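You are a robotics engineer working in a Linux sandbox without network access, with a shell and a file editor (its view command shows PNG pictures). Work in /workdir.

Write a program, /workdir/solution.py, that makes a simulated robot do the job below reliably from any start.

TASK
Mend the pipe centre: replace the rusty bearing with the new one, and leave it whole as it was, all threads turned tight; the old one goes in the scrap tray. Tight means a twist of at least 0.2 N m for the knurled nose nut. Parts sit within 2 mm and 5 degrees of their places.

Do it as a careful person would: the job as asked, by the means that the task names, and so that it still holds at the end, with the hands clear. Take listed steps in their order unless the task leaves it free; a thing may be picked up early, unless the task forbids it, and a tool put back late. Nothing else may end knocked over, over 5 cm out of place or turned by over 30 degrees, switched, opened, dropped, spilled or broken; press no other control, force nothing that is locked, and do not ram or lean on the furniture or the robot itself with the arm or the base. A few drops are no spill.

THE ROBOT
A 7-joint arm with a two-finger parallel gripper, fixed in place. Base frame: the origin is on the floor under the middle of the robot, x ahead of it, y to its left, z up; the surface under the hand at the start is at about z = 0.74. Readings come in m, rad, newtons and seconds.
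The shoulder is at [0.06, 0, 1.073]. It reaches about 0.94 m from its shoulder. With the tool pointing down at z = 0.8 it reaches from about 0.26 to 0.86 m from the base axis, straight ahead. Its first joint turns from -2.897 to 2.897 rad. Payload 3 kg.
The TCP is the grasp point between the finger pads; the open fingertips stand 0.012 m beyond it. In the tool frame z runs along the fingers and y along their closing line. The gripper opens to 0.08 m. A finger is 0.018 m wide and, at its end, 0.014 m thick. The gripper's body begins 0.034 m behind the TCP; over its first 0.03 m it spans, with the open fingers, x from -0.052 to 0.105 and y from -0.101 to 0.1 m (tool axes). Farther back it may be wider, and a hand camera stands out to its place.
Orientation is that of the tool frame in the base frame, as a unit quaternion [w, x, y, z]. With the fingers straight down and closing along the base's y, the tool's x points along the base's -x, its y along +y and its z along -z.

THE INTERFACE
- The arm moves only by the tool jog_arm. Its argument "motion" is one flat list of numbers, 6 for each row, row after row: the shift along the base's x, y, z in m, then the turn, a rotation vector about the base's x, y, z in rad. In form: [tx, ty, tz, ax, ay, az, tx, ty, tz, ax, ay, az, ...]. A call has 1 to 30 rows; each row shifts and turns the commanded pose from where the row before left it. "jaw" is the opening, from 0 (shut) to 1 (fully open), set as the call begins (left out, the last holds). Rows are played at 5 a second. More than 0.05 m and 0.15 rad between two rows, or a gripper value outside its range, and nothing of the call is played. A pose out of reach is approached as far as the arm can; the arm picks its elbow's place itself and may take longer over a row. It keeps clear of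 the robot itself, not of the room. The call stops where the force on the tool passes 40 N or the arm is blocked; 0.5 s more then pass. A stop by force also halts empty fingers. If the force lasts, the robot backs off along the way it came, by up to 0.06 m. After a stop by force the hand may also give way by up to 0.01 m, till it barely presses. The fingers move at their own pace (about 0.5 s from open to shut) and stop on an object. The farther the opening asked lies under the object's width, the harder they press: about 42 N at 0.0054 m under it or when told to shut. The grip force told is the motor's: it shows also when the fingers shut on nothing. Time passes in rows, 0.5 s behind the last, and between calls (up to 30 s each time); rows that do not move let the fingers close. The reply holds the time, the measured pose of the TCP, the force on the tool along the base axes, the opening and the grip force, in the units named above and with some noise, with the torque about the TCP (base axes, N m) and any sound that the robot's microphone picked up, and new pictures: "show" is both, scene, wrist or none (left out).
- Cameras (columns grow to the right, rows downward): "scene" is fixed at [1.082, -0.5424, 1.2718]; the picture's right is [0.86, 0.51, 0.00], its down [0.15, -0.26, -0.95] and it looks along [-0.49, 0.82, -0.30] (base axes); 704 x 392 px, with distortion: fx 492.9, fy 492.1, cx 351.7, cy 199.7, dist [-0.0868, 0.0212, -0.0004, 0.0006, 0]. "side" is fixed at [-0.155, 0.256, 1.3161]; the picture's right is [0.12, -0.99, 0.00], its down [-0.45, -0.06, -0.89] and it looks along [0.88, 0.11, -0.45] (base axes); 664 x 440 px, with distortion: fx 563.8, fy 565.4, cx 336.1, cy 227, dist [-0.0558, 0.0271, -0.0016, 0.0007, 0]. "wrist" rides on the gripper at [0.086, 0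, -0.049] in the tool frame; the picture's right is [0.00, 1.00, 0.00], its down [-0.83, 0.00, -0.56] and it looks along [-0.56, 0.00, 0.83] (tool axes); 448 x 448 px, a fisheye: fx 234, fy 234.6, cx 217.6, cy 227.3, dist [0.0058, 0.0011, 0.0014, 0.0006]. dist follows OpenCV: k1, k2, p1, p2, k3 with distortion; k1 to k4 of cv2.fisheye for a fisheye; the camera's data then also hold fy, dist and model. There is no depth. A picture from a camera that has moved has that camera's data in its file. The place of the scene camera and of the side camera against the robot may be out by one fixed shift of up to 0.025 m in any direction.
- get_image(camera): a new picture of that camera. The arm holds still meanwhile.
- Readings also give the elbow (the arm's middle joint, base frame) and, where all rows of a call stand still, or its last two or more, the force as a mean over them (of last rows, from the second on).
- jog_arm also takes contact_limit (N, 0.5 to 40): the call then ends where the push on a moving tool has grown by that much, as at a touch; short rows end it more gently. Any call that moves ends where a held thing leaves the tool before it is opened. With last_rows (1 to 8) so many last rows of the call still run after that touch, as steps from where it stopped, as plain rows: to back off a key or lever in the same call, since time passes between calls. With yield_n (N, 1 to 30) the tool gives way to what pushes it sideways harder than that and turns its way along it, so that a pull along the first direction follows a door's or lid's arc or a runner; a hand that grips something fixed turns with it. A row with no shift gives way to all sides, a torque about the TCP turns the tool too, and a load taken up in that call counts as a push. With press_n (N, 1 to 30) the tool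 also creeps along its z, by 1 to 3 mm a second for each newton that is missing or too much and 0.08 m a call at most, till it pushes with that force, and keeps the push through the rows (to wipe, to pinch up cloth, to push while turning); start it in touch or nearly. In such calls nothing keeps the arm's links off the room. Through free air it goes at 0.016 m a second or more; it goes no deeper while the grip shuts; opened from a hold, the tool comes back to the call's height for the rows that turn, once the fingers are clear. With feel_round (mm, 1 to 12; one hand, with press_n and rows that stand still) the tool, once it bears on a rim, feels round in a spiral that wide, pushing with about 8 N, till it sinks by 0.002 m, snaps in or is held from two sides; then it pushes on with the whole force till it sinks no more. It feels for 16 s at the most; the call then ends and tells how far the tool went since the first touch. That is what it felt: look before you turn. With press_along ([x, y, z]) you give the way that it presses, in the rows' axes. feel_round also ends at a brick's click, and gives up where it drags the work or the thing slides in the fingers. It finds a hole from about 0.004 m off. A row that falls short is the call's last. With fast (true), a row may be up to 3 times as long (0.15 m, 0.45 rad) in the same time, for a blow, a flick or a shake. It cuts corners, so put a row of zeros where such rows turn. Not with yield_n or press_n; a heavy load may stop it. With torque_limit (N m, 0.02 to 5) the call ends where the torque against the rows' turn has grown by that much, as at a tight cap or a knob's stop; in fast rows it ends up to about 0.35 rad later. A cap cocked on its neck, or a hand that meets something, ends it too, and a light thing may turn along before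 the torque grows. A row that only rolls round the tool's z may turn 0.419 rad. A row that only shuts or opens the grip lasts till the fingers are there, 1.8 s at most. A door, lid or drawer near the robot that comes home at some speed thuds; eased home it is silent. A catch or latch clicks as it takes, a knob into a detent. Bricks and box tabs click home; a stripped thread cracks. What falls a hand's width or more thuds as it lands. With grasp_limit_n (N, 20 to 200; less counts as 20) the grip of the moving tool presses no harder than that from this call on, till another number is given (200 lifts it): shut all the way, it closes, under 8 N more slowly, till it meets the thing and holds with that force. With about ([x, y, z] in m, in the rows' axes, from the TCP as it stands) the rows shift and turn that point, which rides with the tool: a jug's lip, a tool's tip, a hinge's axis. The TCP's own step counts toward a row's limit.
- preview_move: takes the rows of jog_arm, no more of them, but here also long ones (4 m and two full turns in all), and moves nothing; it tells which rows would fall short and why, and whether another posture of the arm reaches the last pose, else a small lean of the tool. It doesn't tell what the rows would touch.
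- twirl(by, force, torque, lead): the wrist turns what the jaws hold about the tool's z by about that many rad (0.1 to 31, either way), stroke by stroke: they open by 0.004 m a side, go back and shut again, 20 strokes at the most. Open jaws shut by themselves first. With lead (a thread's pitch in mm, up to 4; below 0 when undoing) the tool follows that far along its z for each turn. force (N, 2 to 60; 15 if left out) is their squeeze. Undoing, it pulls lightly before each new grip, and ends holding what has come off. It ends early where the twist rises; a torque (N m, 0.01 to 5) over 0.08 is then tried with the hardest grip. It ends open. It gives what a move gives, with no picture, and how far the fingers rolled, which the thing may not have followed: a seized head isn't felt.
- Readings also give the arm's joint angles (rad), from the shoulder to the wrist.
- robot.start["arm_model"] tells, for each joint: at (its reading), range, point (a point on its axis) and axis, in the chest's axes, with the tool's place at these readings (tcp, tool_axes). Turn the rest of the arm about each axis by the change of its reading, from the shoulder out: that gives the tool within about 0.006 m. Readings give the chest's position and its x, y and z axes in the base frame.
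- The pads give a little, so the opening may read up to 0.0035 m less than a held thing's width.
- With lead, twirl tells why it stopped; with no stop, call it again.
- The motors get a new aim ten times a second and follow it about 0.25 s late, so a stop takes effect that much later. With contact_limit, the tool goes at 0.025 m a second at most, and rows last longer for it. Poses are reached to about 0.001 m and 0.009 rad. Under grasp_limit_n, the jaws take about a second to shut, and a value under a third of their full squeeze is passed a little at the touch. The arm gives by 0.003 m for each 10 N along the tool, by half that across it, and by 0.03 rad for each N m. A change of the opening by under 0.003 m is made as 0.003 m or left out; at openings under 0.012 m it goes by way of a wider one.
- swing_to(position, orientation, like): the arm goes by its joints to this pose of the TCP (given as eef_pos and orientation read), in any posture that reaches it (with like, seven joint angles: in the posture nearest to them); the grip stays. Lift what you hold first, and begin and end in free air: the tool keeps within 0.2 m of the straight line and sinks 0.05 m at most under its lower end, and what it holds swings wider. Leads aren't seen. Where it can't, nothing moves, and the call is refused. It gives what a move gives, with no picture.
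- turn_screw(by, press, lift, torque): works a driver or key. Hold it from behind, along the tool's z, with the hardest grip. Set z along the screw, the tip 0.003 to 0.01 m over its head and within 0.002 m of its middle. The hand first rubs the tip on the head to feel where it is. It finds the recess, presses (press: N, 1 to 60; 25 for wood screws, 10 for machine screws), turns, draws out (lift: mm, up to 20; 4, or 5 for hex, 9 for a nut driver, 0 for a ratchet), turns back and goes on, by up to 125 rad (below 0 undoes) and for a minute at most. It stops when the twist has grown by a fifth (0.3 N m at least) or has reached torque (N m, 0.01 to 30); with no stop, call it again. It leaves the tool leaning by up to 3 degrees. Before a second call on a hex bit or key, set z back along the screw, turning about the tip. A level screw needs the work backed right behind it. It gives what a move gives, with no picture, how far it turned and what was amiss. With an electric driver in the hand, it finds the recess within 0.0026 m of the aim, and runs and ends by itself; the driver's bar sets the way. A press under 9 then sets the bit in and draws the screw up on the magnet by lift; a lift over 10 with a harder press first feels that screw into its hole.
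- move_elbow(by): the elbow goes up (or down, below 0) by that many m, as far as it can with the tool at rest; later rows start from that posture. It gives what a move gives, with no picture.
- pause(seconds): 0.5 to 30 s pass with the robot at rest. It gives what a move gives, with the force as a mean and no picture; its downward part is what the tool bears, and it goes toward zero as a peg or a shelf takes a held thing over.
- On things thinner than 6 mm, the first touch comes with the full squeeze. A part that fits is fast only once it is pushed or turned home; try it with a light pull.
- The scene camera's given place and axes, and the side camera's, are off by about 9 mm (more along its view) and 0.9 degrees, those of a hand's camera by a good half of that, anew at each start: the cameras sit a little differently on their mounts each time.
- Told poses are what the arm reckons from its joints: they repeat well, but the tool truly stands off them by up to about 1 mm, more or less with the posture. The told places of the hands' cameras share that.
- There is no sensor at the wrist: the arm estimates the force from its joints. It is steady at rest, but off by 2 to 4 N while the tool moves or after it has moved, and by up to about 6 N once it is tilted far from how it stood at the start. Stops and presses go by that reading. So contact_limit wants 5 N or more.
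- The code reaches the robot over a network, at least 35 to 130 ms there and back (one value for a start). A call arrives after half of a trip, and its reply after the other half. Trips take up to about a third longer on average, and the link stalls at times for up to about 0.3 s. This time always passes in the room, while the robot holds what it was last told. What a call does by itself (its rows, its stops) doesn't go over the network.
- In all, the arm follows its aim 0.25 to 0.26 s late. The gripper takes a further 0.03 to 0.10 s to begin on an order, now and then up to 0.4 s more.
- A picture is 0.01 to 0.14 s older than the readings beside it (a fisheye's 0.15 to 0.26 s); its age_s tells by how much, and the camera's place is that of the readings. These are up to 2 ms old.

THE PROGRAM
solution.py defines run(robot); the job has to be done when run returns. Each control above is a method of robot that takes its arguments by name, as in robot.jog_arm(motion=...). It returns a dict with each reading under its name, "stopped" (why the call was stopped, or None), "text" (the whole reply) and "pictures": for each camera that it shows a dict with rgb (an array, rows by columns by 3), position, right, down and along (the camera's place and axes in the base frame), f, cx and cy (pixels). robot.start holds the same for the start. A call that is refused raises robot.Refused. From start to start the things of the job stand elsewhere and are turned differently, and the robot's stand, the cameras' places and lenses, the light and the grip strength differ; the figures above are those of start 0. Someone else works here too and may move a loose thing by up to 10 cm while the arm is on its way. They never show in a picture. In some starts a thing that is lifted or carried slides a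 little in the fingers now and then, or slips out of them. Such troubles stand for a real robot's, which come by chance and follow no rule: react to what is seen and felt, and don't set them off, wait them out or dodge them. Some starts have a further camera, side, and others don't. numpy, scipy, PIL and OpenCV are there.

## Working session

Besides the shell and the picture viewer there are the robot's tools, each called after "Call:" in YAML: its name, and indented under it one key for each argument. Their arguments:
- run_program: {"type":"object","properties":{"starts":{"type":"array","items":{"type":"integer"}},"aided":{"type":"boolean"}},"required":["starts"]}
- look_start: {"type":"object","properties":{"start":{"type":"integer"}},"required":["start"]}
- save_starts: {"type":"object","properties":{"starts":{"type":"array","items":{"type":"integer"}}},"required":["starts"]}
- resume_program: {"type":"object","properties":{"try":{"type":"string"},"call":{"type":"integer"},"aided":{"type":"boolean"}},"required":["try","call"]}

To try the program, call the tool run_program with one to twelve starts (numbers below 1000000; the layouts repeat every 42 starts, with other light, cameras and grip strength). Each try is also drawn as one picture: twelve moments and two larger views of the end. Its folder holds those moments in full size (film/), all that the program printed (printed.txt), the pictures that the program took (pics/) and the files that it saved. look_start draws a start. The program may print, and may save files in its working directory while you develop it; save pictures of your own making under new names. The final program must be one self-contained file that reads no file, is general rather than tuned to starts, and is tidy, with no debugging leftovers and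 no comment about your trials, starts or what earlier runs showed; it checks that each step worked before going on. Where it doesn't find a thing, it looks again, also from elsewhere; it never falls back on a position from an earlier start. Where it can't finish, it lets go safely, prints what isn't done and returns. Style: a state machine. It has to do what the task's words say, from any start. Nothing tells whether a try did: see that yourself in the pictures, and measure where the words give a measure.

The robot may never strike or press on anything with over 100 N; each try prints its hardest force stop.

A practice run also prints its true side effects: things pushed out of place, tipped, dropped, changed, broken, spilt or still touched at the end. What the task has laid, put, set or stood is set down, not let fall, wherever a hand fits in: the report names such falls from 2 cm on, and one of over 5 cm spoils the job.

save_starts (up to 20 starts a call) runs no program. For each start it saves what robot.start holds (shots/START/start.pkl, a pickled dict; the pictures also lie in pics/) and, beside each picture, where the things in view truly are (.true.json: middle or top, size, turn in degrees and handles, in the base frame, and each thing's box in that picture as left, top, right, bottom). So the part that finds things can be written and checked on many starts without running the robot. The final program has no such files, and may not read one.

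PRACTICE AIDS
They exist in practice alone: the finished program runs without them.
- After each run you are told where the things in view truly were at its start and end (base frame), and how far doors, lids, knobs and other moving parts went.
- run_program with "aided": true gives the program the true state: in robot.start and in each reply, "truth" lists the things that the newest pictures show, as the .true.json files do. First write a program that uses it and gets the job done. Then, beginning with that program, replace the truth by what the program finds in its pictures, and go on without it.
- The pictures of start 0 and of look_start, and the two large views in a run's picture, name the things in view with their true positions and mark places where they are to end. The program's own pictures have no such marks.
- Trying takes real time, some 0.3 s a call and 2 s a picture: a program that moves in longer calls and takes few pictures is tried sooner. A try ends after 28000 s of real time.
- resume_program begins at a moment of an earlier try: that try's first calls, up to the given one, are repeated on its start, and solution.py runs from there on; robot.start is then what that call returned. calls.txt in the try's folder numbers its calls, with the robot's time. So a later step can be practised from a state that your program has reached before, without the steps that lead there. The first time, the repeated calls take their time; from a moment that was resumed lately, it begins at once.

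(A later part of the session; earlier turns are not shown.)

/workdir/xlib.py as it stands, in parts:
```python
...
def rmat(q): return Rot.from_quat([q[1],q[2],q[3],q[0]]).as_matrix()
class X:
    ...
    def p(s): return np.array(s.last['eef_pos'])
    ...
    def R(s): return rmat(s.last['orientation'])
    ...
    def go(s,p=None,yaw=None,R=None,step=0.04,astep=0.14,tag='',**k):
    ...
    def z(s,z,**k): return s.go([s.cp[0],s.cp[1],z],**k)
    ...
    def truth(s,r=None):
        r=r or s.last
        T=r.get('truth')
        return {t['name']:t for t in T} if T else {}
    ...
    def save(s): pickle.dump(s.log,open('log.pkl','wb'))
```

Call:
resume_program:
  try: "runs/009_start19"
  call: 158
  aided: true

```text
start 19: the program ran to its end; ended at 617 s after 126 calls; force stops 1, the hardest at 87 N; side effects: none; picture: runs/010_start19/film.png
truly, at the start (base frame, m): new bearing middle [0.718, 0.21, 0.746], turned 135.0 degrees; centre cone middle [0.64, 0.1, 0.802], turned -90.0 degrees; retaining collar middle [0.64, 0.1, 0.828], turned -90.0 degrees; knurled nose nut middle [0.64, 0.1, 0.838], turned -90.0 degrees; centre scrap top [0.517, -0.174, 0.744], turned -124.0 degrees; scrap tray middle [0.517, -0.174, 0.752], turned -124.0 degrees
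truly, at the end (base frame, m): new bearing middle [0.718, 0.21, 0.746], turned 136.0 degrees; bearing spacer middle [0.64, 0.1, 0.79], turned -95.0 degrees; small front bearing middle [0.64, 0.1, 0.813], turned -91.0 degrees; centre cone middle [0.64, 0.1, 0.802], turned -83.0 degrees; retaining collar middle [0.501, 0.17, 0.744], turned -90.0 degrees; knurled nose nut middle [0.5, 0.17, 0.754], turned -42.0 degrees; rusty bearing middle [0.509, -0.172, 0.75], turned 154.0 degrees; centre scrap top [0.517, -0.174, 0.744], turned -124.0 degrees; leaflet middle [0.912, 0.083, 0.873], turned -81.0 degrees; scrap tray middle [0.517, -0.174, 0.752], turned -124.0 degrees
 as much 
110[jog ] t=590.2 p=[0.6406, 0.1014, 0.8491] yaw=0.002 F=[-0.2, 1.6, -4.9] Tz=-0.16 w=0.0576 g=42.6 
111[jog off (1, 0)] t=591.0 p=[0.6413, 0.0994, 0.8482] yaw=0.002 F=[-0.7, 1.9, -4.2] Tz=-0.14 w=0.0576 g=42.2 
112[jog ] t=591.8 p=[0.6412, 0.0994, 0.8448] yaw=0.002 F=[-0.8, -0.4, -3.3] Tz=0.24 w=0.0576 g=42.7 
113[jog PROBE (1, 0)] t=598.1 p=[0.6411, 0.0999, 0.8228] yaw=0.002 F=[-1.3, 0.1, -3.0] Tz=0.01 w=0.0576 g=42.6 stopped in row 28: the force on the tool changed by as much 
114[jog ] t=600.1 p=[0.6417, 0.0993, 0.8487] yaw=0.002 F=[-0.6, 0.2, -4.3] Tz=-0.01 w=0.0576 g=42.5 
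115[jog ] t=601.0 p=[0.6402, 0.0996, 0.8489] yaw=0.002 F=[0.5, 0.4, -4.1] Tz=0.02 w=0.0576 g=42.3 
116[jog ] t=605.2 p=[0.6402, 0.0999, 0.8207] yaw=0.004 F=[-1.4, 0.5, -0.9] Tz=-0.01 w=0.0576 g=42.5 stopped in row 18: the force on the tool changed by as much 
117[jog push] t=606.5 p=[0.6402, 0.1, 0.8207] yaw=0.004 F=[-2.0, 0.2, 3.8] Tz=-0.02 w=0.0576 g=42.1 
118[jog push] t=607.7 p=[0.6401, 0.0999, 0.8206] yaw=0.004 F=[-3.2, 0.0, 8.5] Tz=0.01 w=0.0576 g=42.4 
119[jog push] t=609.0 p=[0.6401, 0.0999, 0.8204] yaw=0.006 F=[-5.0, -0.3, 12.8] Tz=0.01 w=0.0576 g=42.5 
120[jog push] t=610.2 p=[0.6402, 0.0999, 0.8202] yaw=0.002 F=[-6.6, -0.4, 16.6] Tz=-0.04 w=0.0576 g=42.6 
121[jog push] t=611.4 p=[0.6398, 0.0998, 0.8103] yaw=0.002 F=[-2.2, 0.2, -0.2] Tz=0.07 w=0.0576 g=42.4 
122[jog push] t=612.7 p=[0.6403, 0.0999, 0.81] yaw=0.002 F=[-2.9, 0.1, 2.8] Tz=-0.02 w=0.0572 g=41.3 
123[jog end] t=613.9 p=[0.6402, 0.0998, 0.8098] yaw=0.002 F=[-1.92, 0.39, 2.97] Tz=0.0 w=0.0572 g=41.9 
     centre cone [0.64, 0.1, 0.803] [0.058, 0.058, 0.041] 3 [0.781, 0.825]
124[jog ] t=614.8 p=[0.64, 0.0998, 0.8098] yaw=0.002 F=[-1.3, 0.5, -1.1] Tz=-0.02 w=0.0572 g=41.3 
125[jog ] t=616.2 p=[0.6401, 0.0997, 0.8099] yaw=0.002 F=[-1.52, 0.17, 0.32] Tz=-0.01 w=0.0799 g=0.1 
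126[jog ] t=617.2 p=[0.64, 0.0994, 0.8891] yaw=0.002 F=[0.7, 0.0, -1.2] Tz=-0.04 w=0.0799 g=0.0 
     new bearing [0.718, 0.21, 0.746] [0.04, 0.04, 0.012] 0 [0.74, 0.752]
     bearing spacer [0.64, 0.1, 0.79] [0.026, 0.026, 0.012] 0 [0.784, 0.796]
     small front bearing [0.64, 0.1, 0.813] [0.032, 0.032, 0.01] 0 [0.808, 0.818]
     centre cone [0.64, 0.1, 0.802] [0.058, 0.058, 0.041] 0 [0.782, 0.823]
     retaining collar [0.501, 0.17, 0.744] [0.028, 0.028, 0.008] 0 [0.74, 0.748]
     knurled nose nut [0.5, 0.17, 0.754] [0.026, 0.026, 0.012] 0 [0.748, 0.76]
     rusty bearing [0.509, -0.172, 0.75] [0.04, 0.04, 0.012] 0 [0.744, 0.756]
```

```bash
cd /workdir; cat > pr.sh <<'E'
#!/bin/bash
d=$(ls -d runs/*| tail -1); sed 's/yaw=-\?0.00. //; s/ g=.*stopped/ STOP/; s/ g=.*//; s/\[jog /[/; s/ t=[0-9.]*//; s/ in row.*//' $d/printed.txt
E
chmod +x pr.sh; ./pr.sh | grep -E 'push|PROBE|end|^  |STOP'
```

```text
4[push] p=[0.6401, 0.1, 0.8225] F=[-0.4, 0.5, 1.6] Tz=0.04 w=0.0241
5[push] p=[0.6404, 0.1003, 0.8205] F=[-0.6, 0.3, 1.5] Tz=0.06 w=0.0241
6[push] p=[0.6405, 0.1, 0.8183] F=[0.3, 0.0, 1.3] Tz=0.0 w=0.0241
7[push] p=[0.6402, 0.0996, 0.8157] F=[0.1, 0.6, 1.4] Tz=-0.06 w=0.0241
8[push] p=[0.6401, 0.0998, 0.8135] F=[0.3, 0.3, 1.4] Tz=-0.02 w=0.0241
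9[push] p=[0.6401, 0.0994, 0.8116] F=[-0.1, 0.5, 2.3] Tz=0.14 w=0.0241
10[push] p=[0.6401, 0.0995, 0.8103] F=[0.3, 0.5, 1.9] Tz=-0.07 w=0.0241
11[push] p=[0.6401, 0.0993, 0.8081] F=[0.7, 0.4, 0.9] Tz=-0.07 w=0.0241
12[push] p=[0.6405, 0.0997, 0.806] F=[0.0, 0.9, 0.9] Tz=-0.05 w=0.0241
13[push] p=[0.6406, 0.0997, 0.806] F=[-1.1, 0.4, 4.3] Tz=-0.03 w=0.0241
14[push] p=[0.6407, 0.0997, 0.806] F=[-3.3, -0.2, 8.7] Tz=-0.04 w=0.0241
15[push] p=[0.6407, 0.0997, 0.806] F=[-3.3, -0.7, 14.8] Tz=-0.06 w=0.0241
16[push] p=[0.6408, 0.0997, 0.806] F=[-5.2, -1.1, 19.1] Tz=-0.05 w=0.0241
17[push] p=[0.6409, 0.0997, 0.806] F=[-7.0, -1.5, 23.5] Tz=-0.07 w=0.0241
18[push] p=[0.641, 0.0997, 0.806] F=[-8.8, -2.0, 27.8] Tz=-0.06 w=0.0241
19[push] p=[0.6411, 0.0999, 0.8059] F=[-11.0, -2.5, 32.2] Tz=-0.05 w=0.0241
20[end] p=[0.6411, 0.0999, 0.8059] F=[-10.9, -2.48, 32.17] Tz=-0.07 w=0.0241
     new bearing [0.718, 0.21, 0.746] [0.04, 0.04, 0.012] 0 [0.74, 0.752]
32[PROBE (2.5, 0)] p=[0.6429, 0.0993, 0.8219] F=[0.4, 0.4, 1.4] Tz=0.0 w=0.0248 STOP
36[PROBE (-1.5, 0)] p=[0.6396, 0.0996, 0.8169] F=[3.7, 0.1, 2.0] Tz=0.13 w=0.0248
40[push] p=[0.6403, 0.0997, 0.8121] F=[-1.1, -0.1, 1.1] Tz=-0.04 w=0.0248
41[push] p=[0.6404, 0.0995, 0.8099] F=[-1.1, 1.0, 0.8] Tz=-0.07 w=0.0248
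42[push] p=[0.6404, 0.0997, 0.8084] F=[-0.7, 0.8, 1.2] Tz=-0.16 w=0.0248
43[push] p=[0.6402, 0.0994, 0.8062] F=[-1.0, 1.0, 1.6] Tz=0.01 w=0.0248
44[push] p=[0.6402, 0.0995, 0.806] F=[-3.0, 0.3, 6.3] Tz=-0.06 w=0.0248
45[push] p=[0.6402, 0.0995, 0.806] F=[-4.9, -0.2, 11.1] Tz=0.01 w=0.0248
46[push] p=[0.6403, 0.0996, 0.806] F=[-7.8, -0.5, 15.1] Tz=-0.06 w=0.0248
47[push] p=[0.6404, 0.0996, 0.806] F=[-10.6, -0.2, 22.1] Tz=-0.2 w=0.0248
48[end] p=[0.6405, 0.0996, 0.806] F=[-8.45, -0.3, 18.47] Tz=-0.08 w=0.0248
     bearing spacer [0.64, 0.1, 0.797] [0.026, 0.026, 0.012] 0 [0.791, 0.803]
61[PROBE (2, 0)] p=[0.6418, 0.0995, 0.8417] F=[-2.8, 0.7, 0.8] Tz=-0.06 w=0.0306 STOP
65[PROBE (-1.5, 0)] p=[0.6396, 0.0997, 0.836] F=[-1.8, 0.2, 11.1] Tz=0.12 w=0.0306
69[PROBE (0, 1.5)] p=[0.6407, 0.0999, 0.8398] F=[-0.1, -2.1, 1.9] Tz=-0.03 w=0.0306 STOP
72[] p=[0.6403, 0.0997, 0.8384] F=[-0.9, 0.6, 0.9] Tz=0.01 w=0.0306 STOP
73[push] p=[0.6403, 0.0997, 0.8384] F=[-2.6, 0.4, 5.2] Tz=0.02 w=0.0306
74[push] p=[0.6406, 0.0995, 0.8377] F=[-2.8, -0.1, 7.9] Tz=0.03 w=0.0306
75[push] p=[0.6406, 0.0995, 0.8376] F=[-4.4, -0.6, 11.9] Tz=0.03 w=0.0306
76[push] p=[0.6406, 0.0997, 0.8367] F=[-4.0, -0.6, 15.6] Tz=-0.06 w=0.0306
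77[push] p=[0.6406, 0.0997, 0.8366] F=[-5.9, -1.0, 19.6] Tz=-0.04 w=0.0306
78[push] p=[0.6408, 0.0997, 0.8357] F=[-6.3, -0.9, 21.8] Tz=0.07 w=0.0306
79[push] p=[0.6407, 0.0997, 0.8341] F=[-6.5, -0.5, 22.4] Tz=0.03 w=0.0306
80[push] p=[0.6406, 0.0996, 0.8333] F=[-7.6, -1.0, 24.9] Tz=0.03 w=0.0306
81[push] p=[0.6407, 0.0997, 0.8327] F=[-11.4, -0.9, 28.6] Tz=0.02 w=0.0306
82[push] p=[0.6403, 0.0999, 0.8255] F=[-7.0, -0.7, 16.0] Tz=-0.19 w=0.0306
83[push] p=[0.6404, 0.0998, 0.8233] F=[-8.0, -0.8, 17.7] Tz=-0.09 w=0.0306
84[push] p=[0.6405, 0.0998, 0.8232] F=[-9.7, -1.3, 21.9] Tz=-0.08 w=0.0306
85[push] p=[0.6406, 0.0997, 0.8229] F=[-11.3, -1.6, 25.5] Tz=-0.09 w=0.0306
86[push] p=[0.6406, 0.0996, 0.8228] F=[-10.2, -1.5, 30.0] Tz=-0.08 w=0.0306
87[end] p=[0.6406, 0.0996, 0.8228] F=[-10.74, -1.85, 29.85] Tz=-0.08 w=0.0306
     small front bearing [0.64, 0.1, 0.813] [0.032, 0.032, 0.01] 1 [0.807, 0.818]
100[PROBE (3, 0)] p=[0.6425, 0.0998, 0.8242] F=[-1.3, -0.3, -0.4] Tz=0.0 w=0.0576 STOP
104[PROBE (-2, 0)] p=[0.6404, 0.0997, 0.8162] F=[5.9, -0.8, -0.3] Tz=0.0 w=0.0576
105[PROBE (-2, 0)] p=[0.6406, 0.0997, 0.8129] F=[6.5, -0.6, -1.6] Tz=0.04 w=0.0576
109[PROBE (0, 2)] p=[0.6402, 0.1001, 0.8206] F=[-2.0, -3.1, -2.2] Tz=0.09 w=0.0576 STOP
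113[PROBE (1, 0)] p=[0.6411, 0.0999, 0.8228] F=[-1.3, 0.1, -3.0] Tz=0.01 w=0.0576 STOP
116[] p=[0.6402, 0.0999, 0.8207] F=[-1.4, 0.5, -0.9] Tz=-0.01 w=0.0576 STOP
117[push] p=[0.6402, 0.1, 0.8207] F=[-2.0, 0.2, 3.8] Tz=-0.02 w=0.0576
118[push] p=[0.6401, 0.0999, 0.8206] F=[-3.2, 0.0, 8.5] Tz=0.01 w=0.0576
119[push] p=[0.6401, 0.0999, 0.8204] F=[-5.0, -0.3, 12.8] Tz=0.01 w=0.0576
120[push] p=[0.6402, 0.0999, 0.8202] F=[-6.6, -0.4, 16.6] Tz=-0.04 w=0.0576
121[push] p=[0.6398, 0.0998, 0.8103] F=[-2.2, 0.2, -0.2] Tz=0.07 w=0.0576
122[push] p=[0.6403, 0.0999, 0.81] F=[-2.9, 0.1, 2.8] Tz=-0.02 w=0.0572
123[end] p=[0.6402, 0.0998, 0.8098] F=[-1.92, 0.39, 2.97] Tz=0.0 w=0.0572
     centre cone [0.64, 0.1, 0.803] [0.058, 0.058, 0.041] 3 [0.781, 0.825]
     new bearing [0.718, 0.21, 0.746] [0.04, 0.04, 0.012] 0 [0.74, 0.752]
     bearing spacer [0.64, 0.1, 0.79] [0.026, 0.026, 0.012] 0 [0.784, 0.796]
     small front bearing [0.64, 0.1, 0.813] [0.032, 0.032, 0.01] 0 [0.808, 0.818]
     centre cone [0.64, 0.1, 0.802] [0.058, 0.058, 0.041] 0 [0.782, 0.823]
     retaining collar [0.501, 0.17, 0.744] [0.028, 0.028, 0.008] 0 [0.74, 0.748]
     knurled nose nut [0.5, 0.17, 0.754] [0.026, 0.026, 0.012] 0 [0.748, 0.76]
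     rusty bearing [0.509, -0.172, 0.75] [0.04, 0.04, 0.012] 0 [0.744, 0.756]
```

```bash
cd /workdir && head -3 runs/010_start19/printed.txt | cut -c1-200; diff <(sed -n 112,160p runs/009_start19/calls.txt) <(sed -n 112,160p runs/010_start19/calls.txt) | head -20; python3 - <<'E'
import pickle
L=pickle.load(open('/workdir/runs/010_start19/log.pkl','rb'))
for i,l in enumerate(L):
    s=[t for t in l[3]['text'].split('\n') if 'stops so' in t or 'sound' in t or 'heard' in t]
    if s: print(i+1,s); break
print(set(k for l in L for k in l[3]))
E
ls runs/010_start19/pics | head -5; python3 -c "
import cv2
a=cv2.imread('/workdir/runs/010_start19/film.png'); print(a.shape)"
```

```text
1[jog ] t=412.7 p=[0.6405, 0.1004, 0.8304] yaw=-0.000 F=[0.7, 0.6, 1.4] Tz=0.1 w=0.0518 g=0.0 
2[jog ] t=414.1 p=[0.6404, 0.1001, 0.8299] yaw=0.000 F=[0.97, 0.57, 0.74] Tz=0.12 w=0.0241 g=0.1 
3[jog ] t=415.6 p=[0.6405, 0.1004, 0.8249] yaw=0.000 F=[0.0, 0.6, 1.8] Tz=0.02 w=0.0241 g=0.0 
8,17c8,17
< 119 349.3 s jog_arm
< 120 350.8 s jog_arm
< 121 352.0 s jog_arm
< 122 355.0 s jog_arm
< 123 356.3 s jog_arm
< 124 357.9 s jog_arm
< 125 359.8 s jog_arm
< 126 363.2 s jog_arm
< 127 364.6 s jog_arm
< 128 365.5 s jog_arm
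---
> 119 349.7 s jog_arm
> 120 351.1 s jog_arm
> 121 352.4 s jog_arm
> 122 355.5 s jog_arm
> 123 356.7 s jog_arm
> 124 358.4 s jog_arm
> 125 360.2 s jog_arm
> 126 363.0 s jog_arm
1 ['stops so far: 2, the hardest at 87 N']
{'width', 'stopped in row 11', 'stopped in row 24', 'wrist_torque', 'eef_pos', 'chest axes', 'pictures', 'stopped in row 6', 'elbow', 'truth', 'stopped in row 18', 'orientation', 'text', 'stopped in row 7', 'stopped in row 28', 'joint angles', 'finger_force', 'stopped in row 13', 'stopped', "joints allow a turn about the tool's z of", 'clock', 'mean force', 'stops so far', 'chest position', 'ft_force'}
186_wrist.json
186_wrist.png
207_wrist.json
207_wrist.png
237_wrist.json
(1000, 1280, 3)
```

View /workdir/runs/010_start19/film.png

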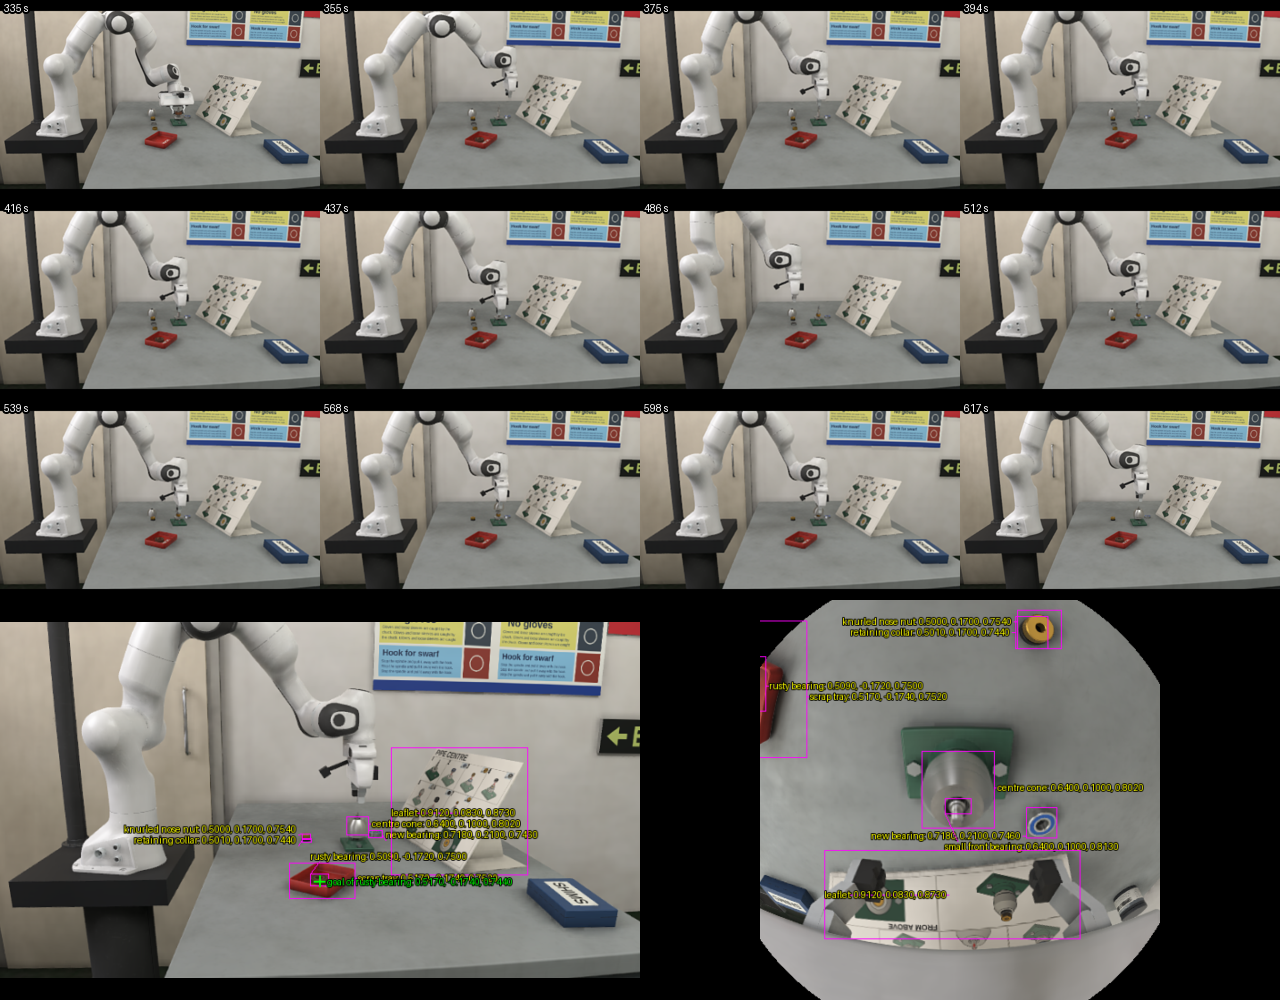

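```bash
cd /workdir
python3 - <<'E'
import pickle,json,glob,numpy as np
from xlib import *
for s in range(40):
    d=pickle.load(open(f'shots/{s}/start.pkl','rb'))
    T={}
    for f in glob.glob(f'shots/{s}/pics/*.true.json'):
        for t in json.load(open(f))['things']: T[t['name']]=t
    w=d['pictures']['wrist']; R=rmat(d['orientation'])
    r=lambda p: np.hypot(p[0]-.06,p[1])
    c=np.array(T['centre cone']['centre']); b=np.array(T['new bearing']['centre'])
    print(s,np.round(R.T@(w['position']-d['eef_pos']),3),np.round(R.T@w['along'],2),w['f'],w['model'],w['rgb'].shape[:2],'r: c %.2f b %.3f t %.2f  b-c %.2f'%(r(c),r(b),r(T['centre scrap']['top']),np.linalg.norm((b-c)[:2])))
L=pickle.load(open('runs/004_start19/log.pkl','rb'))
for l in L[:5]: print(l[3]['joint angles'])
E
cat > exp1.py <<'E'
def run(robot):
    x=X(robot)
    T=x.truth()
    c=np.array(T['knurled nose nut']['centre'])
    S=np.array([.06,0])
    def pol(a,r,z): return np.r_[S+r*np.array([np.cos(a),np.sin(a)]),z]
    try:
        x.z(1.15)
        a=np.arctan2(c[1],c[0]-.06); r=np.hypot(c[1],c[0]-.06)
        a0=np.arctan2(x.p[1],x.p[0]-.06)
        for d in ((-.55,0,.55) if a0<a else (.55,0,-.55)):
            x.go(pol(a+d,.5,1.15),yaw=a+d,show='wrist',tag='survey')
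        x.go(pol(a,min(r+.06,.76),1.10),yaw=a,show='wrist',tag='high')
        x.go(np.r_[c[:2],1.10],yaw=a)
        x.go(c+[0,0,.12],yaw=a,show='wrist',tag='mid')
        x.go(c+[0,0,.045],yaw=a,show='wrist',tag='low')
        for d in (-1.1,1.2,2.4): x.go(c+[0,0,.045],yaw=a+d,show='wrist',tag='low')
    finally:
        x.save()
E
cat xlib.py exp1.py > solution.py
```

```text
0 [ 0.086 -0.    -0.049] [-0.56  0.    0.83] 234.0 fisheye (448, 448) r: c 0.70 b 0.782 t 0.70  b-c 0.12
1 [ 0.086 -0.    -0.049] [-0.56  0.    0.83] 234.0 fisheye (448, 448) r: c 0.65 b 0.881 t 0.69  b-c 0.31
2 [ 0.086 -0.    -0.049] [-0.56  0.    0.83] 234.0 fisheye (448, 448) r: c 0.65 b 0.729 t 0.58  b-c 0.14
3 [ 0.086  0.    -0.049] [-0.56 -0.    0.83] 234.0 fisheye (448, 448) r: c 0.65 b 0.621 t 0.75  b-c 0.21
4 [ 0.086 -0.    -0.049] [-0.56  0.    0.83] 234.0 fisheye (448, 448) r: c 0.75 b 0.809 t 0.80  b-c 0.17
5 [ 0.086 -0.    -0.049] [-0.56  0.    0.83] 234.0 fisheye (448, 448) r: c 0.66 b 0.752 t 0.56  b-c 0.20
6 [ 0.086 -0.    -0.049] [-0.56  0.    0.83] 234.0 fisheye (448, 448) r: c 0.68 b 0.549 t 0.61  b-c 0.15
7 [ 0.086  0.    -0.049] [-0.56 -0.    0.83] 234.0 fisheye (448, 448) r: c 0.72 b 0.616 t 0.75  b-c 0.11
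8 [ 0.086  0.    -0.049] [-0.56  0.    0.83] 234.0 fisheye (448, 448) r: c 0.76 b 0.773 t 0.84  b-c 0.13
9 [ 0.086 -0.    -0.049] [-0.56  0.    0.83] 234.0 fisheye (448, 448) r: c 0.58 b 0.610 t 0.56  b-c 0.31
10 [ 0.086  0.    -0.049] [-0.56  0.    0.83] 234.0 fisheye (448, 448) r: c 0.72 b 0.702 t 0.65  b-c 0.12
11 [ 0.086 -0.    -0.049] [-0.56  0.    0.83] 234.0 fisheye (448, 448) r: c 0.68 b 0.738 t 0.75  b-c 0.16
12 [ 0.086  0.    -0.049] [-0.56  0.    0.83] 234.0 fisheye (448, 448) r: c 0.66 b 0.839 t 0.61  b-c 0.32
13 [ 0.086 -0.    -0.049] [-0.56  0.    0.83] 234.0 fisheye (448, 448) r: c 0.65 b 0.675 t 0.82  b-c 0.16
14 [ 0.086 -0.    -0.049] [-0.56  0.    0.83] 234.0 fisheye (448, 448) r: c 0.75 b 0.669 t 0.66  b-c 0.13
15 [ 0.086  0.    -0.049] [-0.56 -0.    0.83] 234.0 fisheye (448, 448) r: c 0.70 b 0.590 t 0.75  b-c 0.11
16 [ 0.086 -0.    -0.049] [-0.56 -0.    0.83] 234.0 fisheye (448, 448) r: c 0.70 b 0.767 t 0.85  b-c 0.23
17 [ 0.085  0.    -0.049] [-0.56 -0.    0.83] 234.0 fisheye (448, 448) r: c 0.71 b 0.739 t 0.75  b-c 0.27
18 [ 0.086  0.    -0.049] [-0.56 -0.    0.83] 234.0 fisheye (448, 448) r: c 0.70 b 0.741 t 0.83  b-c 0.16
19 [ 0.086  0.    -0.049] [-0.56 -0.    0.83] 234.0 fisheye (448, 448) r: c 0.59 b 0.691 t 0.49  b-c 0.13
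20 [ 0.086 -0.    -0.049] [-0.56  0.    0.83] 234.0 fisheye (448, 448) r: c 0.70 b 0.749 t 0.70  b-c 0.18
21 [ 0.086  0.    -0.049] [-0.56  0.    0.83] 234.0 fisheye (448, 448) r: c 0.65 b 0.666 t 0.61  b-c 0.13
22 [ 0.086 -0.    -0.049] [-0.56 -0.    0.83] 234.0 fisheye (448, 448) r: c 0.58 b 0.653 t 0.71  b-c 0.15
23 [ 0.086  0.    -0.049] [-0.56  0.    0.83] 234.0 fisheye (448, 448) r: c 0.65 b 0.592 t 0.65  b-c 0.16
24 [ 0.086 -0.    -0.049] [-0.56  0.    0.83] 234.0 fisheye (448, 448) r: c 0.65 b 0.535 t 0.74  b-c 0.26
25 [ 0.086  0.    -0.049] [-0.56 -0.    0.83] 234.0 fisheye (448, 448) r: c 0.75 b 0.812 t 0.68  b-c 0.12
26 [ 0.086  0.    -0.049] [-0.56 -0.    0.83] 234.0 fisheye (448, 448) r: c 0.80 b 0.727 t 0.76  b-c 0.28
27 [ 0.086  0.    -0.049] [-0.56  0.    0.83] 234.0 fisheye (448, 448) r: c 0.75 b 0.775 t 0.70  b-c 0.13
28 [ 0.086 -0.    -0.049] [-0.56  0.    0.83] 234.0 fisheye (448, 448) r: c 0.72 b 0.777 t 0.58  b-c 0.10
29 [ 0.086 -0.    -0.049] [-0.56  0.    0.83] 234.0 fisheye (448, 448) r: c 0.70 b 0.668 t 0.61  b-c 0.16
30 [ 0.086  0.    -0.049] [-0.56  0.    0.83] 234.0 fisheye (448, 448) r: c 0.73 b 0.645 t 0.73  b-c 0.12
31 [ 0.086  0.    -0.049] [-0.56 -0.    0.83] 234.0 fisheye (448, 448) r: c 0.65 b 0.753 t 0.80  b-c 0.10
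32 [ 0.086 -0.    -0.049] [-0.56 -0.    0.83] 234.0 fisheye (448, 448) r: c 0.65 b 0.585 t 0.69  b-c 0.26
33 [ 0.086 -0.    -0.049] [-0.56 -0.    0.83] 234.0 fisheye (448, 448) r: c 0.72 b 0.601 t 0.72  b-c 0.17
34 [ 0.086  0.    -0.049] [-0.56 -0.    0.83] 234.0 fisheye (448, 448) r: c 0.70 b 0.697 t 0.74  b-c 0.15
35 [ 0.086 -0.    -0.048] [-0.56  0.    0.83] 234.0 fisheye (448, 448) r: c 0.65 b 0.681 t 0.66  b-c 0.16
36 [ 0.086 -0.    -0.049] [-0.56  0.    0.83] 234.0 fisheye (448, 448) r: c 0.75 b 0.826 t 0.74  b-c 0.08
37 [ 0.086 -0.    -0.049] [-0.56  0.    0.83] 234.0 fisheye (448, 448) r: c 0.59 b 0.602 t 0.62  b-c 0.13
38 [ 0.086 -0.    -0.049] [-0.56 -0.    0.83] 234.0 fisheye (448, 448) r: c 0.65 b 0.522 t 0.78  b-c 0.16
39 [ 0.086 -0.    -0.049] [-0.56 -0.    0.83] 234.0 fisheye (448, 448) r: c 0.70 b 0.713 t 0.65  b-c 0.26
[0.077, 0.213, 0.098, 2.016, -0.028, 0.916, 0.19]
[0.086, 0.372, 0.087, 2.075, -0.051, 0.696, 0.206]
[0.087, 0.412, 0.084, 2.077, -0.056, 0.654, 0.209]
[-0.18, 0.438, 0.353, 2.073, -0.236, 0.672, -1.244]
[-1.035, 1.47, 1.522, 1.969, -1.496, 1.487, -3.646]
```

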